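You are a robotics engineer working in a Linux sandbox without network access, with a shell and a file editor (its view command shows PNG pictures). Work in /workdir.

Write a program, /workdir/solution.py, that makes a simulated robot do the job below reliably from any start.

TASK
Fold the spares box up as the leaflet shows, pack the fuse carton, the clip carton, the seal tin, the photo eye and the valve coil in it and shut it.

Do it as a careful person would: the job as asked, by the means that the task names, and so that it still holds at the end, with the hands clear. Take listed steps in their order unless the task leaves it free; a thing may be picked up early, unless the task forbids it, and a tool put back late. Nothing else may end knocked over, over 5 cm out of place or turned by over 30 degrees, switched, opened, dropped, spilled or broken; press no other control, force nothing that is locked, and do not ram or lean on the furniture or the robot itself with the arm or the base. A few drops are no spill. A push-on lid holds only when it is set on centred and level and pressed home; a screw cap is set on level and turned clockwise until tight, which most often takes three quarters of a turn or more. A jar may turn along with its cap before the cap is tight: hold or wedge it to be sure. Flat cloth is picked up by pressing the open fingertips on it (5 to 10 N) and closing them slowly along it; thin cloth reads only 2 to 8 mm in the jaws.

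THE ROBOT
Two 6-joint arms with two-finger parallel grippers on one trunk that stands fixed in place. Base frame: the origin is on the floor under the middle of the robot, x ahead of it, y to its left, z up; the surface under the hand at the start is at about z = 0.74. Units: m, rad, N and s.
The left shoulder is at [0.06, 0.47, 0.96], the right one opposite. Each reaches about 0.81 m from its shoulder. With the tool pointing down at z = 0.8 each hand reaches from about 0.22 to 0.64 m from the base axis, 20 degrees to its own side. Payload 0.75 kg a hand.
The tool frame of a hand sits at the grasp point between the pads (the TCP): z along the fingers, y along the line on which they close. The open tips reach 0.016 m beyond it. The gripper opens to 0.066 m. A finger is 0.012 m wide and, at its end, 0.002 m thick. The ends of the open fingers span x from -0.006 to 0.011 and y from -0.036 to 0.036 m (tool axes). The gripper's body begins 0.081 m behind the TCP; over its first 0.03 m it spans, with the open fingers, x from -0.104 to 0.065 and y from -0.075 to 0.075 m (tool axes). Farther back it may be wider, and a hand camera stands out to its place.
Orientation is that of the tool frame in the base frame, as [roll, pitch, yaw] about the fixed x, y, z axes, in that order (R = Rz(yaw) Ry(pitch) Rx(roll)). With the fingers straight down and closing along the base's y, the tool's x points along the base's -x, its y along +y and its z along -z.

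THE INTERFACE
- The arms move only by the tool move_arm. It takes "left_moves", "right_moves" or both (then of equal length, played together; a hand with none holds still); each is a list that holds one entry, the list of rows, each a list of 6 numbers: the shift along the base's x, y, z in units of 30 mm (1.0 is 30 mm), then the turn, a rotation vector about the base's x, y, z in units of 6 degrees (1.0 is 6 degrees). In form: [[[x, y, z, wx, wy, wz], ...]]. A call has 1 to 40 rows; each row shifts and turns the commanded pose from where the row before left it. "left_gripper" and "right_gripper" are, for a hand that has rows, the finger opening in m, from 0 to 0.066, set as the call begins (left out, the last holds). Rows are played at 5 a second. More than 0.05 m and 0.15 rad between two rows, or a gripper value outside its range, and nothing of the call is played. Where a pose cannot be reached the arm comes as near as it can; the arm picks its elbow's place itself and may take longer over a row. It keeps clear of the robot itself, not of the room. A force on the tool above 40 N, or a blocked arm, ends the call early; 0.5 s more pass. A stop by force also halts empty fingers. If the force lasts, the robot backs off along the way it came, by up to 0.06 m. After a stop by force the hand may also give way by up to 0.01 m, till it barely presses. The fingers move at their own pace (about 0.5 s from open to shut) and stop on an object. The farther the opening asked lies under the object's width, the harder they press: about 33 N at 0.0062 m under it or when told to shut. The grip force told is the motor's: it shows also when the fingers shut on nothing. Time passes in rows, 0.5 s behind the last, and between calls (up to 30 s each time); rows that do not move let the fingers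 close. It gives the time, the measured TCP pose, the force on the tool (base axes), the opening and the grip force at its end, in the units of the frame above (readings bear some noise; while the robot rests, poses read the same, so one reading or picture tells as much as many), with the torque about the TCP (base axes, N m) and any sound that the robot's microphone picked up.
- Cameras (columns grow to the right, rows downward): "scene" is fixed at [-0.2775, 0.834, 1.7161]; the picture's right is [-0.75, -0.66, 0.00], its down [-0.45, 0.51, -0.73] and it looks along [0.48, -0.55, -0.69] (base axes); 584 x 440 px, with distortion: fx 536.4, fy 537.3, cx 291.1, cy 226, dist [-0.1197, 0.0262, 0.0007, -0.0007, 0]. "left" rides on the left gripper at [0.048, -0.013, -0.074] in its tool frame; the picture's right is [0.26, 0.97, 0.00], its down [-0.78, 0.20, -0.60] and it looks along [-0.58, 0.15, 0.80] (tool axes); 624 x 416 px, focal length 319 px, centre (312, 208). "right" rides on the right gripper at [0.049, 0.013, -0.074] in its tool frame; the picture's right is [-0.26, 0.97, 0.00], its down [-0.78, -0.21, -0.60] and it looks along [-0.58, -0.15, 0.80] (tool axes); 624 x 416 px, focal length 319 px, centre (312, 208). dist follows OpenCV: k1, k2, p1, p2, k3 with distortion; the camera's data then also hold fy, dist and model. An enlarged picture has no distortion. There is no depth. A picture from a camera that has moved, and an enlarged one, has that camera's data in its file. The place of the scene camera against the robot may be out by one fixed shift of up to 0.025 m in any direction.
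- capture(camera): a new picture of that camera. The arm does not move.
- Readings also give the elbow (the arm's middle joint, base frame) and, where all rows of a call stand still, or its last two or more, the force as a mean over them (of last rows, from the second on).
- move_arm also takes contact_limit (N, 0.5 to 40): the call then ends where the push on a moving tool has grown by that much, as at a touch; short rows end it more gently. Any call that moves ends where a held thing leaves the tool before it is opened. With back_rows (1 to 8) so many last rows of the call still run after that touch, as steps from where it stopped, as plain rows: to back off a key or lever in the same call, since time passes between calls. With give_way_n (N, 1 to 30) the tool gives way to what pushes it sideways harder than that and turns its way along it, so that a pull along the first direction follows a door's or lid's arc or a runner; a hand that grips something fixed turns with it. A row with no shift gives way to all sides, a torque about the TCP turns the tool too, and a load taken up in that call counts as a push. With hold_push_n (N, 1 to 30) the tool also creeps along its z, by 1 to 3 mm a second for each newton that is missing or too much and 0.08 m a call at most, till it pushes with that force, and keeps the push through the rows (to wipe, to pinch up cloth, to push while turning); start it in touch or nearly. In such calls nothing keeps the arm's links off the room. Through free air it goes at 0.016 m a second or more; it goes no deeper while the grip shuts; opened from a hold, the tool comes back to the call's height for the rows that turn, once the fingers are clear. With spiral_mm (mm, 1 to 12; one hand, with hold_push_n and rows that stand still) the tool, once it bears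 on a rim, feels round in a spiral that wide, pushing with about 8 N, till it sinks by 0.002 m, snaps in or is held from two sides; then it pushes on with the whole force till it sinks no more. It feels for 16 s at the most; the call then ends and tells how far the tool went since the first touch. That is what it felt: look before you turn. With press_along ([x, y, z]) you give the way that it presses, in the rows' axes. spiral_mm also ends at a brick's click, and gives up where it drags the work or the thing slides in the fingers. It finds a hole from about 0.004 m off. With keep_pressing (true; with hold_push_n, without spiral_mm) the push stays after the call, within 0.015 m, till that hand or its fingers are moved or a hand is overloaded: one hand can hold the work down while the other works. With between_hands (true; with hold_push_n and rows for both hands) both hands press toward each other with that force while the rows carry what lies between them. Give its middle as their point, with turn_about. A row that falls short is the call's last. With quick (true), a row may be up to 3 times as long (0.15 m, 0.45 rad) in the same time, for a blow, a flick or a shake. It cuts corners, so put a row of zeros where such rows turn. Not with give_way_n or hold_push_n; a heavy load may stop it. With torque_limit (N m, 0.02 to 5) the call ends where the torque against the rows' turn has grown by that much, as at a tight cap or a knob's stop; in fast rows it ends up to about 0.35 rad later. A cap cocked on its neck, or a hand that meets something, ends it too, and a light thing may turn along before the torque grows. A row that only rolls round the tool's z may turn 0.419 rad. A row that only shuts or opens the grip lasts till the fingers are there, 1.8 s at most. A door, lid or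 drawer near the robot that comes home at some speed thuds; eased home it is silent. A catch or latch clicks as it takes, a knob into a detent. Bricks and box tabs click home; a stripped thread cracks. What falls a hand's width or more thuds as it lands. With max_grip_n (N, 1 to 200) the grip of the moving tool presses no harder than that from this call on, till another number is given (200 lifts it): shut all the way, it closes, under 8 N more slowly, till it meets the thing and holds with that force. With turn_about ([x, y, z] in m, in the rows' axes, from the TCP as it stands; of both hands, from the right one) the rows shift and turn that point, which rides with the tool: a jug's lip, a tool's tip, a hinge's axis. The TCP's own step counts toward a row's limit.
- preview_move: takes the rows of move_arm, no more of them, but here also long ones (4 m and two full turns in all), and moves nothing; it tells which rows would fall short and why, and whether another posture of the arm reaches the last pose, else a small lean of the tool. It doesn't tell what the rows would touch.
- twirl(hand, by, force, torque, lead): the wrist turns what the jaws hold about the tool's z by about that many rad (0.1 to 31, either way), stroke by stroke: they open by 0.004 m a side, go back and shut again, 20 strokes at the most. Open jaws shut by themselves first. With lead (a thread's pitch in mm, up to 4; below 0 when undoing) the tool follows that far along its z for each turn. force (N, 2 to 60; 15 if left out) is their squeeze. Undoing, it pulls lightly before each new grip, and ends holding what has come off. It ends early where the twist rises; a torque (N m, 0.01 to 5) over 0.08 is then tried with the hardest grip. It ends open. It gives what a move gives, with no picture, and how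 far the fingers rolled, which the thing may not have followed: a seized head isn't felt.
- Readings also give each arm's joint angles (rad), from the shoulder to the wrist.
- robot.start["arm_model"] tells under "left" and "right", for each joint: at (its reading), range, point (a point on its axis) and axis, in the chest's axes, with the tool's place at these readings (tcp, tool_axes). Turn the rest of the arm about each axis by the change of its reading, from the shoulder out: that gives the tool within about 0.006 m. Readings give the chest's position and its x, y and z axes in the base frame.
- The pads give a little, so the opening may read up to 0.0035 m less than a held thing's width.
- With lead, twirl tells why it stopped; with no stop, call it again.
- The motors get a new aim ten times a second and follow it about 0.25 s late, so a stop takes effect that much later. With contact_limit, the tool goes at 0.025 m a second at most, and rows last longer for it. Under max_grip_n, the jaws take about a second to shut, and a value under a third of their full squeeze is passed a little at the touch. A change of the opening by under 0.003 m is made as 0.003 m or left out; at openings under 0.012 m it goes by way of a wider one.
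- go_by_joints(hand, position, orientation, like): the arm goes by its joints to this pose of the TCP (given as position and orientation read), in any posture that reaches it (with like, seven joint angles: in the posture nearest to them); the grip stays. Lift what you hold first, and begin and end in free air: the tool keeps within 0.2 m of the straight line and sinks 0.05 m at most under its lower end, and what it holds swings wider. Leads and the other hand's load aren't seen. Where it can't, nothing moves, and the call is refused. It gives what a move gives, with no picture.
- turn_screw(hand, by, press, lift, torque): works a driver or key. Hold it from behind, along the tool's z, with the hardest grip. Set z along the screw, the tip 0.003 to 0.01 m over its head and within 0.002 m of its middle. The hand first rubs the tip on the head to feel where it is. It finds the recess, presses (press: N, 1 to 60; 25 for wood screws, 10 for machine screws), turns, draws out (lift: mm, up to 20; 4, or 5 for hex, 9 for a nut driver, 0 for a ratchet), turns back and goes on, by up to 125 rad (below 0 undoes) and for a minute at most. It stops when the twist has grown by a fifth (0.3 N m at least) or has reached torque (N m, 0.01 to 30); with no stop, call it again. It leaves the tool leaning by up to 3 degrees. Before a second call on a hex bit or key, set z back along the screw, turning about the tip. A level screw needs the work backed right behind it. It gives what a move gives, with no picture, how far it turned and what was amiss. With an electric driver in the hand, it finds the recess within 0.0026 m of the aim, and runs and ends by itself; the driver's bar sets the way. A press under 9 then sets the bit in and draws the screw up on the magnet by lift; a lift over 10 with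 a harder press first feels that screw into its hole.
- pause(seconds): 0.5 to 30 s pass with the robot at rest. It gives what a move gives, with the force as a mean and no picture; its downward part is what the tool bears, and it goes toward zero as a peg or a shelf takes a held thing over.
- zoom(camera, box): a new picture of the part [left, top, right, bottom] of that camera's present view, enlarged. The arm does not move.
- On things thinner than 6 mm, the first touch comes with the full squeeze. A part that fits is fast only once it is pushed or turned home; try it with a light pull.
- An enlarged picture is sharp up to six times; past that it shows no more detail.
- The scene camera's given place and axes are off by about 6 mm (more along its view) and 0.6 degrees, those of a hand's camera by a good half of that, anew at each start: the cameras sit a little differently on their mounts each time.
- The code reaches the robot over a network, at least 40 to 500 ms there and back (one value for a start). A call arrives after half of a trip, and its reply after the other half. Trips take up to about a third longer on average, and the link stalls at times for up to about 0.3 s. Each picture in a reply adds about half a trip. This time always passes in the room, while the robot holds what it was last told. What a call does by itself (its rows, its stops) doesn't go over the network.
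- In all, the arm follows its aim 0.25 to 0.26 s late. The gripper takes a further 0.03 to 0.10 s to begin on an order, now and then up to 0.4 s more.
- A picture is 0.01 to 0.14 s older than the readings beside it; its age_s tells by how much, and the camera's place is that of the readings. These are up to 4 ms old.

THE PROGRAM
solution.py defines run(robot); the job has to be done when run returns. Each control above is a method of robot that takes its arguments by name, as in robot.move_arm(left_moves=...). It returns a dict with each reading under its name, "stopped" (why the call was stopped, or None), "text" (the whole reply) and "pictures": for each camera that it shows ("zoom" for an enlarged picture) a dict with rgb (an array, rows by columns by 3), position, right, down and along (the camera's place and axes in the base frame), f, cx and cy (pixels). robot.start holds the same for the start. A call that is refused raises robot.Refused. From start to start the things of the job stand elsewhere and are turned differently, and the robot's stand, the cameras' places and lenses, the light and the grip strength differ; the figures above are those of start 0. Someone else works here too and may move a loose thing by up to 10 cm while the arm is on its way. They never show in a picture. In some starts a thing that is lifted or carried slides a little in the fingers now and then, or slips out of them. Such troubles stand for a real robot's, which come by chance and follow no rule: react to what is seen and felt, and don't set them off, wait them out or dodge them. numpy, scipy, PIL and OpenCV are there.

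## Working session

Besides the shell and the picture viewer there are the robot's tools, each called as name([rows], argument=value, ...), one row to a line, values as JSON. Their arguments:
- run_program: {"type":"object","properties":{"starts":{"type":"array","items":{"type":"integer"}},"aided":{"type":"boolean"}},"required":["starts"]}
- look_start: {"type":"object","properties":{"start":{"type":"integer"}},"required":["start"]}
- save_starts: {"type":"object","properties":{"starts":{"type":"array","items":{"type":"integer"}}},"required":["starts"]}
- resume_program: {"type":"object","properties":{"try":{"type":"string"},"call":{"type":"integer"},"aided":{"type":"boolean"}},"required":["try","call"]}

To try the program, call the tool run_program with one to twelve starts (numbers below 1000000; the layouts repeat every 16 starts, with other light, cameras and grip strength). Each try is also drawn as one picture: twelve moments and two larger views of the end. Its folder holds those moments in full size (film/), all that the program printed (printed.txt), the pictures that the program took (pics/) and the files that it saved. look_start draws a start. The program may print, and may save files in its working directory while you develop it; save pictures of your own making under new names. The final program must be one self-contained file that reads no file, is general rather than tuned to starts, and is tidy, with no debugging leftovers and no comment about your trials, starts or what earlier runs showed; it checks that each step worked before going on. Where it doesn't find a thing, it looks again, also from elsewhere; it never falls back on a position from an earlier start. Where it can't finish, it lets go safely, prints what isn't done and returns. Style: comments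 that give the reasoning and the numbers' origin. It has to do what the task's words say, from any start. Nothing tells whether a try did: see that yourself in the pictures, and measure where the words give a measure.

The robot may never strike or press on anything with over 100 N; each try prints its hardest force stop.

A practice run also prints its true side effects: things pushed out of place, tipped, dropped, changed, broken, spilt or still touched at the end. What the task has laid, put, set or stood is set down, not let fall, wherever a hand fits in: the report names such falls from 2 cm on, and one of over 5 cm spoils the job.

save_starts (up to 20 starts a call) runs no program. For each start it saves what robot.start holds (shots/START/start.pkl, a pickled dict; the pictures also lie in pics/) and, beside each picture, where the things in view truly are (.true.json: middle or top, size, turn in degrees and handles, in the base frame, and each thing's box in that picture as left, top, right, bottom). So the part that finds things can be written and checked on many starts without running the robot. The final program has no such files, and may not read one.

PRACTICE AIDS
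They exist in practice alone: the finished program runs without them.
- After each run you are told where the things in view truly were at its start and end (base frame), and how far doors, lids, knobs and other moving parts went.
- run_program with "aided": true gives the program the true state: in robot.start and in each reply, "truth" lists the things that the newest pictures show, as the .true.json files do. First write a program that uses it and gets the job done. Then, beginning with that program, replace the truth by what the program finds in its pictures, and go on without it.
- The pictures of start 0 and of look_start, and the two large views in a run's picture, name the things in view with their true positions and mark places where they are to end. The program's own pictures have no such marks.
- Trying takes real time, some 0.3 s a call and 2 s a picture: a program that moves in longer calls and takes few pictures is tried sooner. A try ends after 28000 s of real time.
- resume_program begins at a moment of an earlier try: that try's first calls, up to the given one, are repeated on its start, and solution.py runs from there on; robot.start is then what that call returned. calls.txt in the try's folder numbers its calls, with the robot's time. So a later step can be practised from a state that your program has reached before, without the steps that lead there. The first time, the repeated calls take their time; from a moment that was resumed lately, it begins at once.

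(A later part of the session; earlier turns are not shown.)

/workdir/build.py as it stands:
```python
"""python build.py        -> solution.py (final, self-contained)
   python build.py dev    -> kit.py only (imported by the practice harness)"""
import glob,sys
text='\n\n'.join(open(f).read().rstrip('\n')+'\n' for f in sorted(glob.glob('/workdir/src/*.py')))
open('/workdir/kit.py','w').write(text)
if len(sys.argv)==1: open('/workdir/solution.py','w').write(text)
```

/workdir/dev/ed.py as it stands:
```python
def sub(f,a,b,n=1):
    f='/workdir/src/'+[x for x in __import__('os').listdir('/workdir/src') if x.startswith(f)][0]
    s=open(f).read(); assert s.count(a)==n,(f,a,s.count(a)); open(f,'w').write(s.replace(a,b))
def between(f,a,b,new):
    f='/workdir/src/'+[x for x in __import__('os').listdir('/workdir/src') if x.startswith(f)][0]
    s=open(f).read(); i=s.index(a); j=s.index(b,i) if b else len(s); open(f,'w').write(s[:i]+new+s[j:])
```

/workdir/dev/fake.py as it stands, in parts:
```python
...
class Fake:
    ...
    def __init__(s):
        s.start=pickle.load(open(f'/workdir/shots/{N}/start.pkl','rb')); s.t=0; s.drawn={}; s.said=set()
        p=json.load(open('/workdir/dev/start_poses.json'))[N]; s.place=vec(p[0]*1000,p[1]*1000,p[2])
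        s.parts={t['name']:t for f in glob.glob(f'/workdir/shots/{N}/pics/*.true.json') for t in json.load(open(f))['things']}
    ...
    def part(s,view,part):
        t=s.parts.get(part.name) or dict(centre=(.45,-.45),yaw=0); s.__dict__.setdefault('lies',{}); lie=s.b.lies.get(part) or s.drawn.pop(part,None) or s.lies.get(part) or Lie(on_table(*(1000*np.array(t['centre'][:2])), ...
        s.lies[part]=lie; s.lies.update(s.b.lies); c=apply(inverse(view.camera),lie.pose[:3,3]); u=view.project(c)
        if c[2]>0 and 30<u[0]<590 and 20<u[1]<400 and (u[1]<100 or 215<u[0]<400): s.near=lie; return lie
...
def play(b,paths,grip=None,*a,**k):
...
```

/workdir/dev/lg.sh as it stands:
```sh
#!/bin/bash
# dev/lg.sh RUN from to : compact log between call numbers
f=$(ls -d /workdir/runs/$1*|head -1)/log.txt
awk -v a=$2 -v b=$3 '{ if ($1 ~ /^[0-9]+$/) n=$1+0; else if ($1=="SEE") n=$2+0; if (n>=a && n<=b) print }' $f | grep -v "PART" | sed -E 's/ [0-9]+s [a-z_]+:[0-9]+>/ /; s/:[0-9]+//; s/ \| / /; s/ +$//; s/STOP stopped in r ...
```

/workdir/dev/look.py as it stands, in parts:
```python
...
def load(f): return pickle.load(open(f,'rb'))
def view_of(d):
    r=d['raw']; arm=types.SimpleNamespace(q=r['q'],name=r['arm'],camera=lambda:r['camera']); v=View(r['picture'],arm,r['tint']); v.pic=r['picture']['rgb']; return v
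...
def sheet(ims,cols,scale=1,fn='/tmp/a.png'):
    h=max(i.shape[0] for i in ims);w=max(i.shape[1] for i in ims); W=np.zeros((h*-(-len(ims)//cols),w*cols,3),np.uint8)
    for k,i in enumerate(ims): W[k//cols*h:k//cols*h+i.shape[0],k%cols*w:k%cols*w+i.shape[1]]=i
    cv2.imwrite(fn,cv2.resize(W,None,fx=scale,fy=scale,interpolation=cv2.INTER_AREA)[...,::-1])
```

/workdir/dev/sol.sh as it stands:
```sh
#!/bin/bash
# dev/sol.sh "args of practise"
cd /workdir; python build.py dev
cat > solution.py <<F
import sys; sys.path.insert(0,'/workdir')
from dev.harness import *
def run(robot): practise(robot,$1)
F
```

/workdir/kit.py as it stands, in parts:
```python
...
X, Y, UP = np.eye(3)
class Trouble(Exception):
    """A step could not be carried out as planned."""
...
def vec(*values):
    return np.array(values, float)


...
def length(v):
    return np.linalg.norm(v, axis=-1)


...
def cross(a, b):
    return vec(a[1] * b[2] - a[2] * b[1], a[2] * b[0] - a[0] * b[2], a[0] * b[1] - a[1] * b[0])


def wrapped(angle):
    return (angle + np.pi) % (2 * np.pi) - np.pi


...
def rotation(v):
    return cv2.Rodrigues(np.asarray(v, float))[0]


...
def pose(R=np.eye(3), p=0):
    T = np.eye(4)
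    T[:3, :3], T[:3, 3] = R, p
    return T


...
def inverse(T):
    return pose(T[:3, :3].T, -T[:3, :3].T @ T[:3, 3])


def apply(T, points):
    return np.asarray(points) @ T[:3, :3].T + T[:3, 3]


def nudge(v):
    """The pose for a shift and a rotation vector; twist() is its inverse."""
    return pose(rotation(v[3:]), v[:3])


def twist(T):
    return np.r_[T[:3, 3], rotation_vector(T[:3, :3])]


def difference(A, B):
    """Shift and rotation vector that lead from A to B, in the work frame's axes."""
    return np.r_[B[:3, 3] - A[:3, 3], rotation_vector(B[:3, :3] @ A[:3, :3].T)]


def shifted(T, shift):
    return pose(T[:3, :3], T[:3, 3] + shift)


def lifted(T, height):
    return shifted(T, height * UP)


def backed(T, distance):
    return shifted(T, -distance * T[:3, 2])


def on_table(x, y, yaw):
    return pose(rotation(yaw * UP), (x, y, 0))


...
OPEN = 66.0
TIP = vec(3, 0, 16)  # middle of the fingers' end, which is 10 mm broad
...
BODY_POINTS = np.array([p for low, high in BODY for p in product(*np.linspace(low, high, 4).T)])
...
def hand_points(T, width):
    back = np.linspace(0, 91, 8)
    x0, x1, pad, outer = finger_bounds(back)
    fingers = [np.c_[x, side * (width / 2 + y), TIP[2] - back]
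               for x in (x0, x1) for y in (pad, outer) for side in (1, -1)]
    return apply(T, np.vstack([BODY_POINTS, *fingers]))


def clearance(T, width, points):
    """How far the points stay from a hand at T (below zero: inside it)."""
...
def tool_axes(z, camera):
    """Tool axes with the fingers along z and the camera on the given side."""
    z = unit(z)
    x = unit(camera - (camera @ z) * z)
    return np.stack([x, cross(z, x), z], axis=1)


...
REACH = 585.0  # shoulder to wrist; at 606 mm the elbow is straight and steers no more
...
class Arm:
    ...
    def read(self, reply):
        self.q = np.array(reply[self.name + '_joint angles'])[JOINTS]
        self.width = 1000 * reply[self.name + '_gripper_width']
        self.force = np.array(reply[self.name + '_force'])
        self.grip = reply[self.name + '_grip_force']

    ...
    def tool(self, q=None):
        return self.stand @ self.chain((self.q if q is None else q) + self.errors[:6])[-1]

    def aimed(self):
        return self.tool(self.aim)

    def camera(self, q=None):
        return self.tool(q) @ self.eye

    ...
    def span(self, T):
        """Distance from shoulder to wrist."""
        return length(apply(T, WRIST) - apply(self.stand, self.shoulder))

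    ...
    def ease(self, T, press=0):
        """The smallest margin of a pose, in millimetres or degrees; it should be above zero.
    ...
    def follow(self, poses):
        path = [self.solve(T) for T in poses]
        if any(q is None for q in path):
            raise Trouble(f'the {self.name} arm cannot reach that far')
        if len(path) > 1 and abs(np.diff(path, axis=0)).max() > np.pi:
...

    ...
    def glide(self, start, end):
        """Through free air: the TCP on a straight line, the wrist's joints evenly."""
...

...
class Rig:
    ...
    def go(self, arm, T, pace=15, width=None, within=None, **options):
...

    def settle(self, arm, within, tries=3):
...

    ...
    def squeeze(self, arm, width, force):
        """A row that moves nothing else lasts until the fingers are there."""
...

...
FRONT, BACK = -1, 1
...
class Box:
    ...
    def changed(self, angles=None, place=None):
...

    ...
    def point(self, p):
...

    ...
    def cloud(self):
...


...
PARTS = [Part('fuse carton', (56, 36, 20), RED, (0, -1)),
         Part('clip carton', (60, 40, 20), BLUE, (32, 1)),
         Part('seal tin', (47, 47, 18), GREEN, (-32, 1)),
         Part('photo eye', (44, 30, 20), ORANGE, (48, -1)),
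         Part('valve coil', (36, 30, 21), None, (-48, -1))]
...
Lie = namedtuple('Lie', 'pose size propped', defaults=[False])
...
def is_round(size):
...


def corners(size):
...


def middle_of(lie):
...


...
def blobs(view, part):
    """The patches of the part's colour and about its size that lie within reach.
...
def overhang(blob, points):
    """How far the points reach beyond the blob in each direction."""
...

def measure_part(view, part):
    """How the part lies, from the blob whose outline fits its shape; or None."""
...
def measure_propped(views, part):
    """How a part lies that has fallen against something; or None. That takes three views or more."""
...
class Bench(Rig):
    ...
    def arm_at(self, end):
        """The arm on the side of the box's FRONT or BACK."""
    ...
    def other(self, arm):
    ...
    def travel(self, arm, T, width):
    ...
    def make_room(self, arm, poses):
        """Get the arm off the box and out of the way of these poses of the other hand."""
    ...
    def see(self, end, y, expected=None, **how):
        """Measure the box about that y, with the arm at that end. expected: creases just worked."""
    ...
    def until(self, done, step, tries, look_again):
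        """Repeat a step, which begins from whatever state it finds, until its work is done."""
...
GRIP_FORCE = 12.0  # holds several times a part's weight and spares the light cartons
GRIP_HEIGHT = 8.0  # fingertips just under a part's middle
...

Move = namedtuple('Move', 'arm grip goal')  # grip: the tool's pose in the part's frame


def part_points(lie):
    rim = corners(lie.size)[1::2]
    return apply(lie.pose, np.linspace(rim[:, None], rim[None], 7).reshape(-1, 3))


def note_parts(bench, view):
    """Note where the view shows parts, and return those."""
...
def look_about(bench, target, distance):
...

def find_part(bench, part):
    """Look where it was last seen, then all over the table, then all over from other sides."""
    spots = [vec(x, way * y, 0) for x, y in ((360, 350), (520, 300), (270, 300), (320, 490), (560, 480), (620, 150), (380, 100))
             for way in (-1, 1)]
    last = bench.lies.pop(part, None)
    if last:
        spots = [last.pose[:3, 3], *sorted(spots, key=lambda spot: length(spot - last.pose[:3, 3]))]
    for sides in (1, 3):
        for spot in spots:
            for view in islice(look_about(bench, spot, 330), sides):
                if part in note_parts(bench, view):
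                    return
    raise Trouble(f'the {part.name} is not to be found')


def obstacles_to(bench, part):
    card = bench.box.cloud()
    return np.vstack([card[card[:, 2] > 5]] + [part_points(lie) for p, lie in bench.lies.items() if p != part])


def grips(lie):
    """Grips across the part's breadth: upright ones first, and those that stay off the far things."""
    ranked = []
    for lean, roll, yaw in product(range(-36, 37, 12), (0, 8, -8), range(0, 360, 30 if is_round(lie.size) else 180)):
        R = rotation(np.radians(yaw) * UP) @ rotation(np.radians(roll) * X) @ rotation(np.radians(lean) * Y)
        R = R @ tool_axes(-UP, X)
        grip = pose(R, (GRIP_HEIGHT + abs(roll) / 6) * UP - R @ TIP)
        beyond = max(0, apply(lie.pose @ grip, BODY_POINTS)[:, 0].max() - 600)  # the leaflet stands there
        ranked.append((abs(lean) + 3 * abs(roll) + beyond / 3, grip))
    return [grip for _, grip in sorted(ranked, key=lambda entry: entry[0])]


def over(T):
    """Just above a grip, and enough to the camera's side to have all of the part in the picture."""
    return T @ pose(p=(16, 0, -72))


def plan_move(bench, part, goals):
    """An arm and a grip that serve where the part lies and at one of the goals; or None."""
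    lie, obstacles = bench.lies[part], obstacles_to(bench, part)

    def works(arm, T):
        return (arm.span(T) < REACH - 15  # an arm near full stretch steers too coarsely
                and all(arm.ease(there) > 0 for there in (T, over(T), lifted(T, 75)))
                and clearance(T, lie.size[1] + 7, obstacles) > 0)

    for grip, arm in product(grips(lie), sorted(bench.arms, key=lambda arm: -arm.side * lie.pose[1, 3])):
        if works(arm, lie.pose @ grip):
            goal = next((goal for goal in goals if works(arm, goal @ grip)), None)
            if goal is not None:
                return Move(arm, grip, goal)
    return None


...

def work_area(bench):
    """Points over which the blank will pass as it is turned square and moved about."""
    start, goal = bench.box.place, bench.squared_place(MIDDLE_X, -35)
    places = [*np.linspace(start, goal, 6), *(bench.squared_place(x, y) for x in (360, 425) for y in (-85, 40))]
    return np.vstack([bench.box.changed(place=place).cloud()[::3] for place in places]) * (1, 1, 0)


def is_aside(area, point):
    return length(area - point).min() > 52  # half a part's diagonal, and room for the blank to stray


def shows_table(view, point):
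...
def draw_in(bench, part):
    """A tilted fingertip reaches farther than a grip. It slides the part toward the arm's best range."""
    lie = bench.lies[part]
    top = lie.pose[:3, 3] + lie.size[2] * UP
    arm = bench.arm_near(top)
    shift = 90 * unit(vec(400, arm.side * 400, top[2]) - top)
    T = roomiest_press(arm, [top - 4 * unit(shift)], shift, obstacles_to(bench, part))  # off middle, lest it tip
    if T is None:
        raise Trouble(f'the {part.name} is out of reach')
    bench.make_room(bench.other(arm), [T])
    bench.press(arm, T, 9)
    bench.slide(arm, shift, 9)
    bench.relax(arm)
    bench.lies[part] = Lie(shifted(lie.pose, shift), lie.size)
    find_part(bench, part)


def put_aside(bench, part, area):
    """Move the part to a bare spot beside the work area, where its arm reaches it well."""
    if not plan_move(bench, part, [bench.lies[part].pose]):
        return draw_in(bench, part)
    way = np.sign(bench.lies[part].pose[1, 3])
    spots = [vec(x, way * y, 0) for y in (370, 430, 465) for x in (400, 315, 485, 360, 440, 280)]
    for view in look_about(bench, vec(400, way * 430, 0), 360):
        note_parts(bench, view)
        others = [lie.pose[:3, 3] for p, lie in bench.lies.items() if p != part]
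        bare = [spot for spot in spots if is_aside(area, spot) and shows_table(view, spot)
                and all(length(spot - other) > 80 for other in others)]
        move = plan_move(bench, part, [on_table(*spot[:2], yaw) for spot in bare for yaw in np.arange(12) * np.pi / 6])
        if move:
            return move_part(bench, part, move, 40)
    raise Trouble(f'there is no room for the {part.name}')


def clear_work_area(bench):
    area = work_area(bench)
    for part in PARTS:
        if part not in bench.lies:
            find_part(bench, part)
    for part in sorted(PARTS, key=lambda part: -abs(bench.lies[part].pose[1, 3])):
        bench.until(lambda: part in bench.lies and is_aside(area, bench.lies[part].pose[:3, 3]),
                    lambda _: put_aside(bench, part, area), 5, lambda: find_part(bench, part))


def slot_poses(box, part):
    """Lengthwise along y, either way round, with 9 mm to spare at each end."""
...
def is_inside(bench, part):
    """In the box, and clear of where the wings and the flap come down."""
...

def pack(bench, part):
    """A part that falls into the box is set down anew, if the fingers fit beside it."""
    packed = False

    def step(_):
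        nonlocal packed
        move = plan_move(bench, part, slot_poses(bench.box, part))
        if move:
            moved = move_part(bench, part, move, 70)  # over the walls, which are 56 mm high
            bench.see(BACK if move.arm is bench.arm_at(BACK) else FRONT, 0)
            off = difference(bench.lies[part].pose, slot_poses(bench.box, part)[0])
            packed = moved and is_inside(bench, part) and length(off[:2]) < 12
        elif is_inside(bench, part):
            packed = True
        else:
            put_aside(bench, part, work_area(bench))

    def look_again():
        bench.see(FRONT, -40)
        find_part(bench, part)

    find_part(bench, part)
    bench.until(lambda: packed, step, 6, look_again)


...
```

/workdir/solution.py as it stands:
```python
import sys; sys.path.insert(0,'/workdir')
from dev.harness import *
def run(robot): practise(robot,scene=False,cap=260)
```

```bash
cd /workdir && cat > /tmp/e4.py <<'EOF'
import sys; sys.path.insert(0,'/workdir/dev')
from ed import *
sub('h',"""Move = namedtuple('Move', 'arm grip goal')  # grip: the tool's pose in the part's frame
""","""# The tool's pose in the part's frame, the part's width there, and the least that the fingers may read.
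Grip = namedtuple('Grip', 'pose width least')
Move = namedtuple('Move', 'arm grip goal')
""")
between('h',"def find_part","def obstacles_to",'''def find_part(bench, part):
    """Look where it was last seen, then all over the table, then all over from other sides."""
    spots = [vec(x, way * y, 0) for x, y in ((360, 350), (520, 300), (270, 300), (320, 490), (560, 480), (620, 150), (380, 100))
             for way in (-1, 1)]
    looks = []
    if last := bench.lies.pop(part, None):
        looks.append((middle_of(last) * (1, 1, 0), 5))
        spots.sort(key=lambda spot: length(spot - middle_of(last)))
    for spot, sides in looks + [(spot, sides) for sides in (1, 4) for spot in spots]:
        views = []
        for view in islice(look_about(bench, spot, 330), sides):
            if part in note_parts(bench, view):
                return
            views.append(view)
        if lie := measure_propped(views, part):
            bench.lies[part] = lie
            return
    raise Trouble(f'the {part.name} is not to be found')


''')
between('h',"def grips(lie)","def over(T)",'''def hand_axes(yaw, roll, lean):
    return rotation(np.radians(yaw) * UP) @ rotation(np.radians(roll) * X) @ rotation(np.radians(lean) * Y) @ tool_axes(-UP, X)


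def square_grips(lie):
    """Grips across the part's breadth: upright ones first, and those that stay off the far things."""
    ranked, width = [], lie.size[1]
    for lean, roll, yaw in product(range(-36, 37, 12), (0, 8, -8), range(0, 360, 30 if is_round(lie.size) else 180)):
        R = hand_axes(yaw, roll, lean)
        T = pose(R, (GRIP_HEIGHT + abs(roll) / 6) * UP - R @ TIP)
        beyond = max(0, apply(lie.pose @ T, BODY_POINTS)[:, 0].max() - 600)  # the leaflet stands there
        ranked.append((abs(lean) + 3 * abs(roll) + beyond / 3, Grip(T, width, width - 5.5)))  # the pads give 3.5 mm
    return [] if lie.propped else [grip for _, grip in sorted(ranked, key=lambda entry: entry[0])]


def rough_grips(lie):
    """Grips from all sides for a part that lies propped or hemmed in, narrow ones first.

    The part may turn in the fingers, down to its thickness, so these only serve to put it aside.
    """
    ranked, points = [], apply(lie.pose, corners(lie.size))
    for yaw, roll, lean in product(range(0, 360, 15), range(-24, 25, 12), range(-36, 37, 18)):
        R = hand_axes(yaw, roll, lean)
        T, width = pose(R, middle_of(lie) - R @ TIP), np.ptp(points @ R[:, 1])
        if width < OPEN - 5:
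            ranked.append((width + (abs(roll) + abs(lean)) / 4, Grip(inverse(lie.pose) @ T, width, 13)))
    return [grip for _, grip in sorted(ranked, key=lambda entry: entry[0])]


def stance(lie):
    """A propped part is put down turned toward flat, by up to 40 degrees, so that it settles flat."""
    R = lie.pose[:3, :3]
    R = rotation(0.7 * cross(np.copysign(1, R[2, 2]) * R[:, 2], UP)) @ R
    points = corners(lie.size) @ R.T
    return pose(R, -vec(*points.mean(axis=0)[:2], points[:, 2].min()))


''')
between('h',"def plan_move","def work_area",'''def plan_move(bench, part, grips, goals):
    """An arm and a grip that serve where the part lies and at one of the goals; or None."""
    lie, obstacles = bench.lies[part], obstacles_to(bench, part)

    def works(arm, grip, where):
        T = where @ grip.pose
        return (arm.span(T) < REACH - 15  # an arm near full stretch steers too coarsely
                and all(arm.ease(there) > 0 for there in (T, over(T), lifted(T, 75)))
                and hand_points(T, grip.width + 7)[:, 2].min() > 2
                and clearance(T, grip.width + 7, obstacles) > 0)

    for grip, arm in product(grips, sorted(bench.arms, key=lambda arm: -arm.side * lie.pose[1, 3])):
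        if works(arm, grip, lie.pose):
            goal = next((goal for goal in goals if works(arm, grip, goal)), None)
            if goal is not None:
                return Move(arm, grip, goal)
    return None


def can_take(bench, part):
    lie = bench.lies[part]
    return any(plan_move(bench, part, grips(lie), [lie.pose]) for grips in (square_grips, rough_grips))


def holds(arm, grip):
    return grip.least < arm.width < grip.width + 2.5 and arm.grip > GRIP_FORCE / 2


def has_stayed(bench, part, arm, come_over):
    """A last look from just above. It notes how the part lies, and tells whether that is still as planned."""
    lie, seen = bench.lies[part], measure_part(bench.view(arm), part)
    unclear = not seen or seen.size != lie.size
    if unclear:  # gone, or hard to tell from what is behind it
        find_part(bench, part)
        seen = bench.lies[part]
        if seen.propped or seen.size != lie.size:
            return False
    # A round part has no yaw, and the others look the same after half a turn.
    turn = 0 if is_round(seen.size) else wrapped(2 * difference(lie.pose, seen.pose)[5]) / 2
    bench.lies[part] = Lie(pose(rotation(turn * UP) @ lie.pose[:3, :3], seen.pose[:3, 3]), seen.size)
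    if length(difference(lie.pose, seen.pose)[:3]) > 12 or abs(turn) > 0.25:
        return False
    if unclear:
        come_over()
    return True


def pick_up(bench, part, move):
    """Grip the part, unless it has been moved."""
    arm, grip, lie = move.arm, move.grip, bench.lies[part]
    T, obstacles = lie.pose @ grip.pose, obstacles_to(bench, part)
    openings = [w for w in (OPEN, grip.width + 16) if clearance(T, w, obstacles) > 4 and hand_points(T, w)[:, 2].min() > 2]
    width = min(OPEN, max(openings, default=grip.width + 8))

    def come_over():
        bench.make_room(bench.other(arm), [over(T), lifted(move.goal @ grip.pose, 70)])
        bench.travel(arm, over(T), OPEN)

    come_over()
    if not lie.propped and not has_stayed(bench, part, arm, come_over):
        return False
    T = bench.lies[part].pose @ grip.pose
    bench.go(arm, backed(T, 32 + 15 * lie.propped), width=width, within=1.5)
    bench.go(arm, T, 6, within=1.5)
    bench.squeeze(arm, 0, GRIP_FORCE)
    if not holds(arm, grip):
        raise Trouble(f'the {part.name} was not between the fingers')
    return True


def set_down(bench, arm, T):
    """Carry what the hand holds over all card, and lower it until the hand is at T."""
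    height = max(40, bench.box.cloud()[:, 2].max() + 14)
    above, = arm.follow([lifted(T, height)])
    bench.go(arm, lifted(arm.aimed(), max(20, height + T[2, 3] - arm.aimed()[2, 3])), 12)
    bench.play({arm: arm.glide(arm.aim, above) + [above]}, take_up=False)
    bench.settle(arm, 4)
    bench.go(arm, lifted(T, 10), 10, within=1.5)
    bench.go(arm, T, 4)


def move_part(bench, part, move):
    """Pick the part up, set it down at the goal and see how it lies. Tells whether it was moved."""
    if not pick_up(bench, part, move):
        return False
    arm, grip, T = move.arm, move.grip, move.goal @ move.grip.pose
    origin, arm.cargo = arm.aimed(), grip.least
    try:
        set_down(bench, arm, T)
    except Trouble:
        if holds(arm, grip):  # something is in the way, so it goes back
            set_down(bench, arm, origin)
        raise
    finally:
        arm.cargo = 0
        bench.lies[part] = Lie(on_table(*arm.tool()[:2, 3], 0), part.size)  # where to look for it first
    bench.squeeze(arm, grip.width + 7, 200)
    bench.go(arm, backed(T, 65), 10)
    bench.go(arm, over(T), width=OPEN)
    if part not in note_parts(bench, bench.view(arm)):
        find_part(bench, part)
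    return True


''')
between('h',"def put_aside","def clear_work_area",'''def put_aside(bench, part, area):
    """Move the part to a bare spot beside the work area, where its arm reaches it well."""
    if not can_take(bench, part):
        return draw_in(bench, part)
    for way in np.copysign(1, bench.lies[part].pose[1, 3]) * vec(1, -1):
        spots = [vec(x, way * y, 0) for y in (370, 430, 465) for x in (400, 315, 485, 360, 440, 280)]
        for view in islice(look_about(bench, vec(400, way * 430, 0), 360), 3):
            note_parts(bench, view)
            lie, others = bench.lies[part], [middle_of(lie) for p, lie in bench.lies.items() if p != part]
            bare = [spot for spot in spots if is_aside(area, spot) and shows_table(view, spot)
                    and all(length(spot - other) > 80 for other in others)]
            goals = [on_table(*spot[:2], yaw) @ stance(lie) for spot in bare for yaw in np.arange(12) * np.pi / 6]
            for grips in (square_grips, rough_grips):
                if move := plan_move(bench, part, grips(lie), goals):
                    return move_part(bench, part, move)
    raise Trouble(f'there is no room for the {part.name}')


''')
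sub('h',"""    for part in sorted(PARTS, key=lambda part: -abs(bench.lies[part].pose[1, 3])):
        bench.until(lambda: part in bench.lies and is_aside(area, bench.lies[part].pose[:3, 3]),""","""    for part in sorted(PARTS, key=lambda part: -abs(bench.lies[part].pose[1, 3])):
        bench.until(lambda: part in bench.lies and is_aside(area, middle_of(bench.lies[part])),""")
sub('h',"""    return length(area - point).min() > 52""","""    return length(area - point[:2]).min() > 52""")
sub('h',"""    return np.vstack([bench.box.changed(place=place).cloud()[::3] for place in places]) * (1, 1, 0)""","""    return np.vstack([bench.box.changed(place=place).cloud()[::3, :2] for place in places])""")
sub('h',"""    top = lie.pose[:3, 3] + lie.size[2] * UP
""","""    top = middle_of(lie) + lie.size[2] / 2 * UP
""")
sub('h',"""    bench.lies[part] = Lie(shifted(lie.pose, shift), lie.size)
""","""    bench.lies[part] = lie._replace(pose=shifted(lie.pose, shift))
""")
between('h',"def pack(bench",None,'''def pack(bench, part):
    """A part that falls into the box is set down anew, if the fingers fit beside it."""
    packed = False

    def step(_):
        nonlocal packed
        if move := plan_move(bench, part, square_grips(bench.lies[part]), slot_poses(bench.box, part)):
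            moved = move_part(bench, part, move)
            bench.see(BACK if move.arm is bench.arm_at(BACK) else FRONT, 0)
            off = middle_of(bench.lies[part]) - slot_poses(bench.box, part)[0][:3, 3]
            packed = moved and is_inside(bench, part) and length(off[:2]) < 12
        elif is_inside(bench, part) and not can_take(bench, part):
            packed = True
        else:
            put_aside(bench, part, work_area(bench))
            bench.see(FRONT, -40)

    def look_again():
        bench.see(FRONT, -40)
        find_part(bench, part)

    find_part(bench, part)
    bench.until(lambda: packed, step, 8, look_again)
''')
EOF
python /tmp/e4.py; python build.py dev; for n in 2 4 10 14; do python dev/fake.py $n | tail -4 | cut -c1-220; done
```

```text
  !! 287 turn in the near front ear fold_ear hands -0.3
  !! 667 shut the lid shut_lid>withdraw box -5.6
real 17 s calls 0:61 1:92 2:39 3:37 4:26 5:15 6:25 7:15 8:78 9:41 10:38 11:37 12:15 13:22 14:24 15:23 16:21 17:23 18:39 19:7 total 678
sim 1242 s, cpu 17.3 s
  !! 313 turn in the near front ear fold_ear hands -2.3
  !! 692 shut the lid shut_lid>withdraw box -5.8
real 17 s calls 0:60 1:109 2:49 3:37 4:26 5:15 6:25 7:15 8:78 9:41 10:38 11:37 12:15 13:23 14:23 15:23 16:21 17:23 18:38 19:7 total 703
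sim 1268 s, cpu 16.9 s
  !! 597 pack the seal tin move_part>set_down leaflet? 651.9
  !! 707 shut the lid shut_lid>withdraw box -5.7
real 17 s calls 0:61 1:78 2:50 3:37 4:26 5:15 6:25 7:15 8:78 9:41 10:38 11:37 12:15 13:43 14:24 15:45 16:21 17:23 18:39 19:7 total 718
sim 1330 s, cpu 17.5 s
  !! 181 fold up the near side fold_flat>pinch hands -3.9
  !! 635 shut the lid shut_lid>withdraw box -5.7
real 15 s calls 0:60 1:51 2:48 3:37 4:26 5:15 6:25 7:15 8:78 9:41 10:38 11:37 12:15 13:22 14:25 15:23 16:21 17:23 18:39 19:7 total 646
sim 1199 s, cpu 15.6 s
```

```bash
cd /workdir && cat > /tmp/e5.py <<'EOF'
import sys; sys.path.insert(0,'/workdir/dev')
from ed import *
between('h',"def hand_axes","def stance",'''def hand_axes(yaw, roll, lean):
    yaw, roll, lean = np.radians((yaw, roll, lean))
    return rotation(yaw * UP) @ rotation(roll * X) @ rotation(lean * Y) @ tool_axes(-UP, X)


def best_first(lie, costs):
    """Grips in the order of their costs. It also counts if the hand gets far out, where the leaflet stands."""
    def cost(entry):
        return entry[0] + max(0, apply(lie.pose @ entry[1].pose, BODY_POINTS)[:, 0].max() - 600) / 3

    return [grip for _, grip in sorted(costs, key=cost)]


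def square_grips(lie):
    """Grips across the breadth of a part that lies level, upright ones first."""
    costs, width = [], lie.size[1]
    for lean, roll, yaw in product(range(-36, 37, 12), (0, 8, -8), range(0, 360, 30 if is_round(lie.size) else 180)):
        R = hand_axes(yaw, roll, lean)
        T = pose(R, (GRIP_HEIGHT + abs(roll) / 6) * UP - R @ TIP)
        costs.append((abs(lean) + 3 * abs(roll), Grip(T, width, width - 5.5)))  # the pads give by up to 3.5 mm
    return [] if lie.propped else best_first(lie, costs)


def all_grips(bench, part):
    """A part that is propped or hemmed in may also be taken askew, where it is narrowest.

    It may then turn in the fingers, down to its thickness, so that only serves to put it aside.
    """
    lie, costs = bench.lies[part], []
    if lie.propped or length(obstacles_to(bench, part) - middle_of(lie)).min() < 80:
        for yaw, roll, lean in product(range(0, 360, 15), range(-24, 25, 12), range(-36, 37, 18)):
            R = hand_axes(yaw, roll, lean)
            T, width = pose(R, middle_of(lie) - R @ TIP), np.ptp(apply(lie.pose, corners(lie.size)) @ R[:, 1])
            if width < OPEN - 5:
                costs.append((width + (abs(roll) + abs(lean)) / 4, Grip(inverse(lie.pose) @ T, width, 13)))
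    return square_grips(lie) + best_first(lie, costs)


''')
between('h',"def can_take","def holds",'''def can_take(bench, part):
    return plan_move(bench, part, all_grips(bench, part), [bench.lies[part].pose]) is not None


''')
sub('h',"""            for grips in (square_grips, rough_grips):
                if move := plan_move(bench, part, grips(lie), goals):
                    return move_part(bench, part, move)
""","""            if move := plan_move(bench, part, all_grips(bench, part), goals):
                return move_part(bench, part, move)
""")
sub('h',"""    rim = corners(lie.size)[1::2]
    return apply(lie.pose, np.linspace(rim[:, None], rim[None], 7).reshape(-1, 3))""","""    ends = corners(lie.size)[::3 if is_round(lie.size) else 1]
    return apply(lie.pose, np.linspace(ends[:, None], ends[None], 7).reshape(-1, 3))""")
sub('h',"""            lie, others = bench.lies[part], [middle_of(lie) for p, lie in bench.lies.items() if p != part]
""","""            others = [middle_of(lie) for p, lie in bench.lies.items() if p != part]
""")
sub('h',"""            goals = [on_table(*spot[:2], yaw) @ stance(lie) for spot in bare for yaw in np.arange(12) * np.pi / 6]
""","""            put = stance(bench.lies[part])
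            goals = [on_table(*spot[:2], yaw) @ put for spot in bare for yaw in np.arange(12) * np.pi / 6]
""")
EOF
python /tmp/e5.py; python build.py dev; for n in $(seq 0 15); do (python dev/fake.py $n > /tmp/f$n.txt 2>&1 &) ; [ $((n%4)) = 3 ] && sleep 45; done; sleep 20; for n in $(seq 0 15); do echo "== $n"; grep -E "leaflet|FAILED|CRASH|TROUBLE|table|platform|move_part|pick_up" /tmp/f$n.txt | cut -c1-120; grep real /tmp/f$n.txt | sed -E 's/ 2:.* 12:/ 12:/'; done; nproc
```

```text
== 0
  TROUBLE ('it is not done after 8 tries',) ['pack:2091', 'until:1383']
  !! 105 clear the work area come_over>travel leaflet? 558.9
  !! 108 clear the work area move_part>pick_up leaflet? 559.5
  !! 111 clear the work area move_part>set_down leaflet? 569.6
FAILED 16 pack the photo eye it is not done after 8 tries
real 39 s calls 0:60 1:60 12:15 13:22 14:24 15:23 total 743
== 1
  TROUBLE ('it is not done after 8 tries',) ['pack:2091', 'until:1383']
  !! 143 clear the work area come_over>travel leaflet? 559.4
  !! 146 clear the work area move_part>pick_up leaflet? 572.8
  !! 149 clear the work area move_part>set_down leaflet? 585.7
FAILED 16 pack the photo eye it is not done after 8 tries
real 40 s calls 0:61 1:97 12:25 13:23 14:24 15:23 total 782
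== 2
  TROUBLE ('it is not done after 8 tries',) ['pack:2091', 'until:1383']
  !! 101 clear the work area come_over>travel leaflet? 557.2
  !! 104 clear the work area move_part>pick_up leaflet? 557.8
  !! 107 clear the work area move_part>set_down leaflet? 567.7
FAILED 16 pack the photo eye it is not done after 8 tries
real 40 s calls 0:61 1:92 12:15 13:22 14:24 15:23 total 766
== 3
  TROUBLE ('it is not done after 8 tries',) ['pack:2091', 'until:1383']
  !! 136 clear the work area come_over>travel leaflet? 560.5
  !! 139 clear the work area move_part>pick_up leaflet? 560.5
  !! 142 clear the work area move_part>set_down leaflet? 569.5
FAILED 16 pack the photo eye it is not done after 8 tries
real 39 s calls 0:61 1:90 12:15 13:22 14:25 15:24 total 767
== 4
  TROUBLE ('it is not done after 8 tries',) ['pack:2091', 'until:1383']
  !! 154 clear the work area come_over>travel leaflet? 556.5
  !! 157 clear the work area move_part>pick_up leaflet? 584.7
  !! 160 clear the work area move_part>set_down leaflet? 605.7
FAILED 16 pack the photo eye it is not done after 8 tries
real 37 s calls 0:60 1:109 12:15 13:23 14:23 15:23 total 792
== 5
  TROUBLE ('it is not done after 8 tries',) ['pack:2091', 'until:1383']
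FAILED 16 pack the photo eye it is not done after 8 tries
real 38 s calls 0:61 1:97 12:25 13:23 14:24 15:23 total 780
== 6
  TROUBLE ('it is not done after 8 tries',) ['pack:2091', 'until:1383']
  !! 104 clear the work area come_over>travel leaflet? 558.7
  !! 107 clear the work area move_part>pick_up leaflet? 562.4
  !! 110 clear the work area move_part>set_down leaflet? 576.7
FAILED 16 pack the photo eye it is not done after 8 tries
real 37 s calls 0:62 1:77 12:24 13:23 14:24 15:23 total 764
== 7
  TROUBLE ('it is not done after 8 tries',) ['pack:2091', 'until:1383']
  !! 508 pack the fuse carton come_over>travel leaflet? 564.1
  !! 511 pack the fuse carton move_part>pick_up leaflet? 635.7
  !! 514 pack the fuse carton move_part>set_down leaflet? 681.2
FAILED 16 pack the photo eye it is not done after 8 tries
real 36 s calls 0:61 1:65 12:15 13:45 14:23 15:23 total 770
== 8
  TROUBLE ('it is not done after 8 tries',) ['pack:2091', 'until:1383']
FAILED 16 pack the photo eye it is not done after 8 tries
real 36 s calls 0:61 1:63 12:15 13:22 14:24 15:23 total 747
== 9
  TROUBLE ('it is not done after 8 tries',) ['pack:2091', 'until:1383']
FAILED 16 pack the photo eye it is not done after 8 tries
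real 35 s calls 0:61 1:76 12:15 13:22 14:24 15:23 total 748
== 10
  TROUBLE ('it is not done after 8 tries',) ['pack:2091', 'until:1383']
  !! 143 fold up the far side press>travel leaflet? 559.5
  !! 144 fold up the far side square>press leaflet? 567.6
  !! 145 fold up the far side square>drag leaflet? 563.5
  !! 520 pack the fuse carton press>travel leaflet? 564.5
  !! 521 pack the fuse carton draw_in>press leaflet? 679.0
  !! 522 pack the fuse carton slide>drag leaflet? 681.9
  !! 538 pack the fuse carton move_part>pick_up leaflet? 589.6
  !! 541 pack the fuse carton move_part>set_down leaflet? 605.0
  !! 584 pack the seal tin come_over>travel leaflet? 563.4
  !! 587 pack the seal tin move_part>pick_up leaflet? 611.0
  !! 590 pack the seal tin move_part>set_down leaflet? 651.9
FAILED 16 pack the photo eye it is not done after 8 tries
real 38 s calls 0:61 1:78 12:15 13:37 14:23 15:45 total 800
== 11
  TROUBLE ('it is not done after 8 tries',) ['pack:2091', 'until:1383']
FAILED 16 pack the photo eye it is not done after 8 tries
real 36 s calls 0:61 1:45 12:25 13:23 14:24 15:23 total 728
== 12
  TROUBLE ('it is not done after 8 tries',) ['pack:2091', 'until:1383']
FAILED 16 pack the photo eye it is not done after 8 tries
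real 36 s calls 0:61 1:82 12:15 13:22 14:24 15:23 total 765
== 13
  TROUBLE ('it is not done after 8 tries',) ['pack:2091', 'until:1383']
  !! 102 clear the work area come_over>travel leaflet? 566.8
  !! 105 clear the work area move_part>pick_up leaflet? 581.4
  !! 108 clear the work area move_part>set_down leaflet? 595.2
FAILED 16 pack the photo eye it is not done after 8 tries
real 36 s calls 0:60 1:57 12:24 13:23 14:24 15:23 total 741
== 14
  TROUBLE ('it is not done after 8 tries',) ['pack:2091', 'until:1383']
FAILED 16 pack the photo eye it is not done after 8 tries
real 36 s calls 0:60 1:51 12:15 13:22 14:25 15:23 total 735
== 15
  TROUBLE ('it is not done after 8 tries',) ['pack:2091', 'until:1383']
  !! 76 clear the work area move_part>pick_up leaflet? 557.3
  !! 79 clear the work area move_part>set_down leaflet? 574.2
FAILED 16 pack the photo eye it is not done after 8 tries
real 36 s calls 0:61 1:66 12:15 13:24 14:23 15:23 total 740
2
```

```bash
cd /workdir && cat > /tmp/e6.py <<'EOF'
import sys; sys.path.insert(0,'/workdir/dev')
from ed import *
sub('h',"Lie(on_table(*arm.tool()[:2, 3], 0), part.size)  # where to look for it first","Lie(pose(move.goal[:3, :3], arm.tool()[:3, 3] * (1, 1, 0)), part.size)  # to look there first")
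EOF
python /tmp/e6.py; python build.py dev; cat > dev/fakeall.sh <<'EOF'
#!/bin/bash
cd /workdir; seq 0 15 | xargs -P2 -I{} sh -c 'python dev/fake.py {} > /tmp/f{}.txt 2>&1'
for n in $(seq 0 15); do echo "$n $(grep -E "FAILED|CRASH|TROUBLE|table|platform|Error" /tmp/f$n.txt | cut -c1-120) leaflet $(grep leaflet /tmp/f$n.txt | awk '{print $NF}' | sort -n | tail -1) $(grep real /tmp/f$n.txt | sed -E 's/real.*calls//; s/ 2:.* 12:/ 12:/')"; done
EOF
chmod +x dev/fakeall.sh; dev/fakeall.sh
```

```text
0  leaflet 569.6  0:60 1:60 12:15 13:22 14:24 15:23 16:21 17:24 18:39 19:7 total 656
1  leaflet 585.7  0:61 1:97 12:25 13:23 14:24 15:23 16:21 17:23 18:39 19:7 total 693
2  leaflet 567.7  0:61 1:92 12:15 13:22 14:24 15:23 16:21 17:23 18:39 19:7 total 678
3  leaflet 569.5  0:61 1:90 12:15 13:22 14:25 15:23 16:21 17:24 18:39 19:7 total 678
4  leaflet 605.7  0:60 1:109 12:15 13:23 14:23 15:23 16:21 17:23 18:38 19:7 total 703
5  leaflet   0:61 1:97 12:25 13:23 14:24 15:23 16:21 17:23 18:39 19:7 total 692
6  leaflet 576.7  0:62 1:77 12:24 13:23 14:24 15:23 16:21 17:23 18:39 19:7 total 675
7  leaflet 681.2  0:61 1:65 12:15 13:44 14:24 15:23 16:21 17:23 18:39 19:7 total 682
8  leaflet   0:61 1:63 12:15 13:22 14:25 15:23 16:21 17:23 18:39 19:7 total 660
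9  leaflet   0:61 1:76 12:15 13:22 14:24 15:23 16:21 17:23 18:39 19:7 total 660
10  leaflet 681.9  0:61 1:78 12:15 13:37 14:23 15:23 16:21 17:23 18:39 19:7 total 689
11  leaflet   0:61 1:45 12:25 13:23 14:24 15:23 16:21 17:23 18:39 19:7 total 640
12  leaflet   0:61 1:82 12:15 13:22 14:24 15:23 16:21 17:23 18:39 19:7 total 676
13  leaflet 595.2  0:60 1:57 12:24 13:23 14:24 15:23 16:21 17:23 18:39 19:7 total 653
14  leaflet   0:60 1:51 12:15 13:22 14:25 15:23 16:21 17:23 18:39 19:7 total 646
15  leaflet 574.2  0:61 1:66 12:15 13:22 14:24 15:23 16:21 17:23 18:39 19:7 total 650
```

```bash
cd /workdir; dev/sol.sh "resume=('078_start54','c663'),first=14,scene=False"; cat solution.py
```

```text
import sys; sys.path.insert(0,'/workdir')
from dev.harness import *
def run(robot): practise(robot,resume=('078_start54','c663'),first=14,scene=False)
```

resume_program(try="078_start54", call=663, aided=true)

```text
start 54: the program ran to its end; ended at 1776 s after 257 calls; force stops 0; side effects: none; picture: runs/079_start54/film.png
truly, at the start (base frame, m): spares box middle [0.365, -0.115, 0.741], turned 5.0 degrees; fuse carton middle [0.4, -0.461, 0.75], turned -78.0 degrees; spares box inside top [0.365, -0.114, 0.743], turned 5.0 degrees; clip carton middle [0.567, 0.248, 0.75], turned -36.0 degrees; seal tin middle [0.503, -0.483, 0.749], turned -149.0 degrees; photo eye middle [0.551, -0.218, 0.75], turned -134.0 degrees; valve coil middle [0.404, 0.331, 0.751], turned 119.0 degrees; spares box front wall middle [0.376, -0.223, 0.741], turned to -0.0 degrees (shut 90.0, open 0.0); spares box wall top middle [0.379, -0.253, 0.741], turned to -0.0 degrees (shut 90.0, open 0.0); spares box inner wall middle [0.381, -0.282, 0.741], turned to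 -0.0 degrees (shut 90.0, open 0.0); spares box left front ear middle [0.253, -0.234, 0.741], turned to -0.0 degrees (shut 90.0, open 0.0); spares box left side middle [0.243, -0.127, 0.741], turned to 0.0 degrees (shut 90.0, open 0.0); spares box right front ear middle [0.498, -0.211, 0.741], turned to -0.0 degrees (shut 90.0, open 0.0); spares box left back ear middle [0.233, -0.02, 0.741], turned to 0.0 degrees (shut 90.0, open 0.0); spares box back wall middle [0.355, -0.008, 0.741], turned to -0.0 degrees (shut 90.0, open 0.0); spares box left lid wing middle [0.233, 0.088, 0.741], turned to 0.0 degrees (shut 90.0, open 0.0)
truly, at the end (base frame, m): spares box middle [0.368, -0.007, 0.741], turned -1.0 degrees; spares box wall top middle [0.366, -0.086, 0.794], turned to 91.0 degrees (shut 90.0, open 0.0); spares box front wall middle [0.366, -0.089, 0.768], turned to 89.5 degrees (shut 90.0, open 0.0); spares box inner wall middle [0.367, -0.082, 0.768], turned to 88.2 degrees (shut 90.0, open 0.0); spares box back wall middle [0.369, 0.076, 0.768], turned to 87.7 degrees (shut 90.0, open 0.0)
truly, parts that move: spares box front wall turns from 90 (shut) to 0 (open) degrees: -0 at the start, -0.1 to 90.9 on the way, 89.5 at the end; spares box wall top turns from 90 (shut) to 0 (open) degrees: -0 at the start, -0.5 to 98.1 on the way, 91 at the end; spares box inner wall turns from 90 (shut) to 0 (open) degrees: -0 at the start, -0.1 to 112.2 on the way, 88.2 at the end; spares box left front ear turns from 90 (shut) to 0 (open) degrees: -0 at the start, -73.9 to 152.7 on the way, 89.6 at the end; spares box left side turns from 90 (shut) to 0 (open) degrees: 0 at the start, 0 to 159.6 on the way, 90 at the end; spares box right front ear turns from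 90 (shut) to 0 (open) degrees: -0 at the start, -23.5 to 153 on the way, 89.6 at the end; spares box left back ear turns from 90 (shut) to 0 (open) degrees: 0 at the start, -73.9 to 152.1 on the way, 89.5 at the end; spares box back wall turns from 90 (shut) to 0 (open) degrees: -0 at the start, -0.9 to 90.5 on the way, 87.7 at the end
real 457 s calls 14:118 15:27 16:21 17:29 18:42 19:10 total 910
```

```bash
cd /workdir && ls runs | tail -3 && dev/lg.sh 079_start54 664 785 150 | grep -v "^[0-9]* travel"; grep -E "PART.*clip" runs/079_start54/log.txt | head
```

```text
078_start59
078_start60
079_start54
664 withdraw r [-29,-189,230,35,-199,220] e4.6 w66/0 F[6,5,0]
739 pick_up l [87,302,88,56,250,61] e1.7 w66/0 F[-3,1,2]
740 pick_up l [88,298,89,56,247,62] e1.8 w66/0 F[-3,2,1]
741 pick_up l [86,302,87,55,250,61] e1.8 w66/0 F[4,-4,-3]
742 pick_up l [87,300,89,55,249,61] e0.4 w66/0 F[-4,4,2]
743 pick_up l [109,308,46,78,256,20] e1.1 w66/0 F[-4,2,3]
744 pick_up l [100,290,37,91,274,29] e2.3 w19/10 F[-2,2,1] flap=67 fwg=90 B=(367,-3,741,0,0)
745 set_down l [97,288,90,88,273,82] e1.6 w19/10 F[0,0,-5] flap=66
746 set_down l [119,431,103,123,423,87] e2.1 w19/10 F[-7,4,1]
747 set_down l [118,429,41,123,421,25] e1.6 w19/10 F[-5,3,2]
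748 set_down l [119,430,43,123,422,26] e0.3 w19/10 F[7,-4,-4]
749 set_down l [119,429,34,123,420,17] e1.8 w19/10 F[-6,3,3]
750 move_part l [117,431,38,124,416,11] e2.0 w32/0 F[-3,1,2]
751 move_part l [124,377,72,131,362,44] e2.0 w32/0 F[-8,5,2]
752 move_part l [107,375,84,121,345,27] e3.5 w66/0 F[8,-5,-5]
  SEE 757 ok [373.9  -1.5   0.4] err [ 0.9 -0.1 -0.2] wall top 96(80) inner wall 92(99) flap 70(66) near front ear 85(90)
758 withdraw r [-29,-189,227,35,-197,218] e1.9 w66/0 F[7,6,1]
762 pick_up l [142,393,40,80,417,40] e0.9 w66/0 F[0,1,2]
763 pick_up l [142,395,6,81,420,6] e2.4 w66/0 F[0,-1,2]
764 pick_up l [142,393,7,81,418,7] e0.9 w66/0 F[0,0,-4]
765 pick_up l [132,397,10,95,411,10] e3.0 w39/10 F[1,1,0]
766 set_down l [130,402,81,94,416,81] e3.2 w39/10 F[2,0,-6]
767 set_down l [49,36,83,10,36,83] e4.5 w39/10 F[-6,8,0]
768 set_down l [54,41,81,15,41,81] e3.4 w39/10 F[1,-2,1]
769 set_down l [52,36,20,13,36,20] e3.0 w39/10 F[0,-1,1]
770 set_down l [53,40,19,14,40,19] e2.9 w39/10 F[5,-5,-2]
771 set_down l [50,39,18,11,39,19] e2.8 w39/10 F[9,-10,-3]
772 set_down l [50,38,21,11,38,21] e1.4 w39/10 F[0,0,-3]
773 set_down l [53,39,15,15,39,15] e4.4 w39/10 F[1,0,1]
774 move_part l [57,40,13,10,40,12] e2.2 w47/0 F[-6,6,1]
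775 move_part l [52,38,75,5,38,75] e3.8 w47/0 F[0,-2,-4]
776 move_part l [66,56,81,0,55,81] e2.3 w66/0 F[8,-10,-2]
  SEE 781 ok [373.2  -0.2   0.5] err [ 0.2  1.3 -0.1] wall top 96(80) inner wall 92(99) flap 70(66) near front ear 85(90)
CKPT 15 call 781
===== 15 pack the seal tin
782 withdraw l [41,165,216,-24,157,227] e3.9 w66/0 F[6,-5,1]
  PART 754 clip carton [483. 405.]  err [-1.2 -0.2] yaw 0
  PART 761 clip carton [483. 405.]  err [-1.7  0.3] yaw -0
  PART 778 clip carton [407.  36.]  err [-0.1 -3. ] yaw -1
```

```bash
cd /workdir && cat > /tmp/t1.py <<'EOF'
import sys,time; sys.path.insert(0,'/workdir')
from dev.look import *
fs=sorted(glob.glob('runs/079_start54/data/*view.pkl'))[:5]
part=PARTS[1]; vs=[view_of(load(f)) for f in fs]
for f,v in zip(fs,vs): print(f[-12:],v.arm.name,v.camera[:3,3].round(),[b.middle.round() for b in blobs(v,part)])
b,_=pickle.load(open('runs/078_start54/c663.ckpt','rb')); print(b.lies[part].pose[:3,3])
sheet([v.pic for v in vs],3,0.55)
EOF
python /tmp/t1.py
```

```text
668_view.pkl left [301. 243. 305.] [array([473., 288.,  10.])]
671_view.pkl left [309. 160. 304.] [array([472., 294.,  10.])]
674_view.pkl left [344. 315. 303.] [array([469., 278.,  10.])]
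677_view.pkl left [360.  96. 303.] [array([470., 301.,  10.])]
680_view.pkl left [417. 351. 301.] [array([463., 276.,  10.])]
[438.38563071 212.52784245   0.        ]
```

View /tmp/a.png

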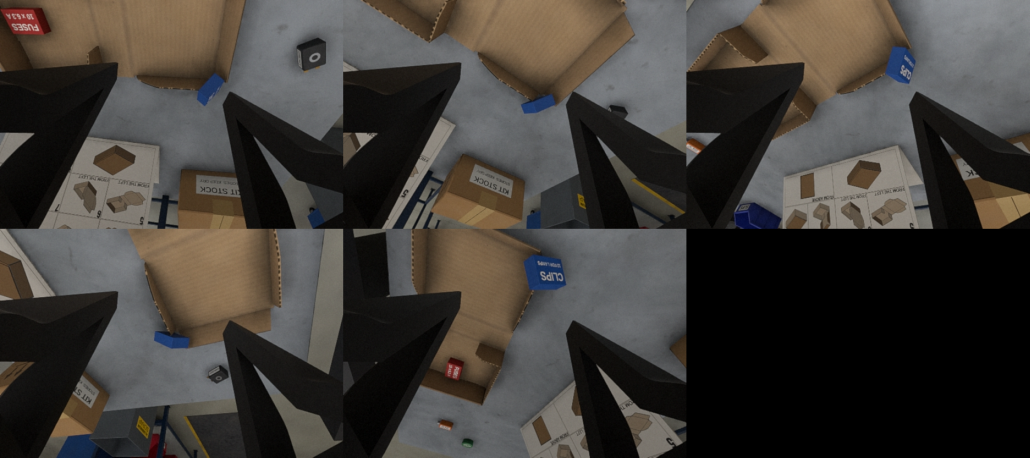

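```bash
cd /workdir && cat >> /tmp/t1.py <<'EOF'
points = corners(part.size) - part.size[2] / 2 * UP
group=[next(blobs(v,part)) for v in vs]
def misfit(x):
    excess = np.concatenate([overhang(blob, apply(nudge(x), points)) for blob in group]); return np.minimum(excess, 2*np.tanh(excess/2))
R=np.array([[0.72, 0.05, -0.69], [-0.57, 0.6, -0.56], [0.39, 0.8, 0.46]]).T; u,_,vt=np.linalg.svd(R); R=u@vt
x=twist(pose(R,(461,281,35.7))); print('true',np.sqrt(np.mean(misfit(x)**2)))
for b in group: print(overhang(b,apply(nudge(x),points)).round().astype(int))
f=least_squares(misfit,x,x_scale=np.repeat((1,.05),3)); print(f.x.round(2),np.sqrt(np.mean(f.fun**2)))
middle = np.mean([blob.middle for blob in group], axis=0) + 15 * UP
for yaw, tilt in product((0, 0.8, 1.6, 2.4), (0.8 * X, -0.8 * X, 0.8 * Y, -0.8 * Y)):
    f = least_squares(misfit, twist(pose(rotation(yaw * UP) @ rotation(tilt), middle)),x_scale=np.repeat((1, 0.05), 3), ftol=1e-3, max_nfev=25)
    print(f.x[:3].round(),round(np.sqrt(np.mean(f.fun**2)),2),f.nfev,end='; ')
EOF
python /tmp/t1.py | tail -8
```

```text
true 0.6362933646528596
[ 0 -1 -2 -1 -1  0  0  0  0  0  0  1  1  0  0  0  1  1  1  1  0  0  0  0]
[ 0  0  0  0  0  0  0  0  1  1  1  1  2  2  2  1  1  0  0  0  0  0 -1 -1]
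[ 0 -1  0  1  1  0  0  0  0  0  1  1  1  0  1  1  1  1  0  0  0  0 -1  0]
[ 0  0  1  1  1  0  0  0 -1  0  0  0  0  0  1  1  1  1  1  2  1  1  1  1]
[ 0  0  1  1  0  0  0  1  1  1  0  0  1  1  0  0  0  0  0 -1  0  0  0 -1]
[461.13 281.51  35.84  -0.86   0.68   0.41] 0.5096681077247072
[460. 279.  35.] 1.78 9; [462. 280.  39.] 1.57 9; [460. 280.  38.] 1.74 10; [459. 280.  39.] 1.88 9; [456. 280.  40.] 2.99 14; [457. 281.  39.] 3.0 14; [461. 282.  36.] 1.42 18; [457. 281.  39.] 3.0 10; [456. 281.  43.] 2.65 11; [455. 278.  46.] 3.1 14; [458. 282.  37.] 2.16 8; [454. 277.  48.] 3.19 14; [460. 281.  38.] 1.65 5; [461. 280.  47.] 1.75 12; [460. 282.  50.] 1.76 11; [460. 281.  39.] 1.78 10; 
```

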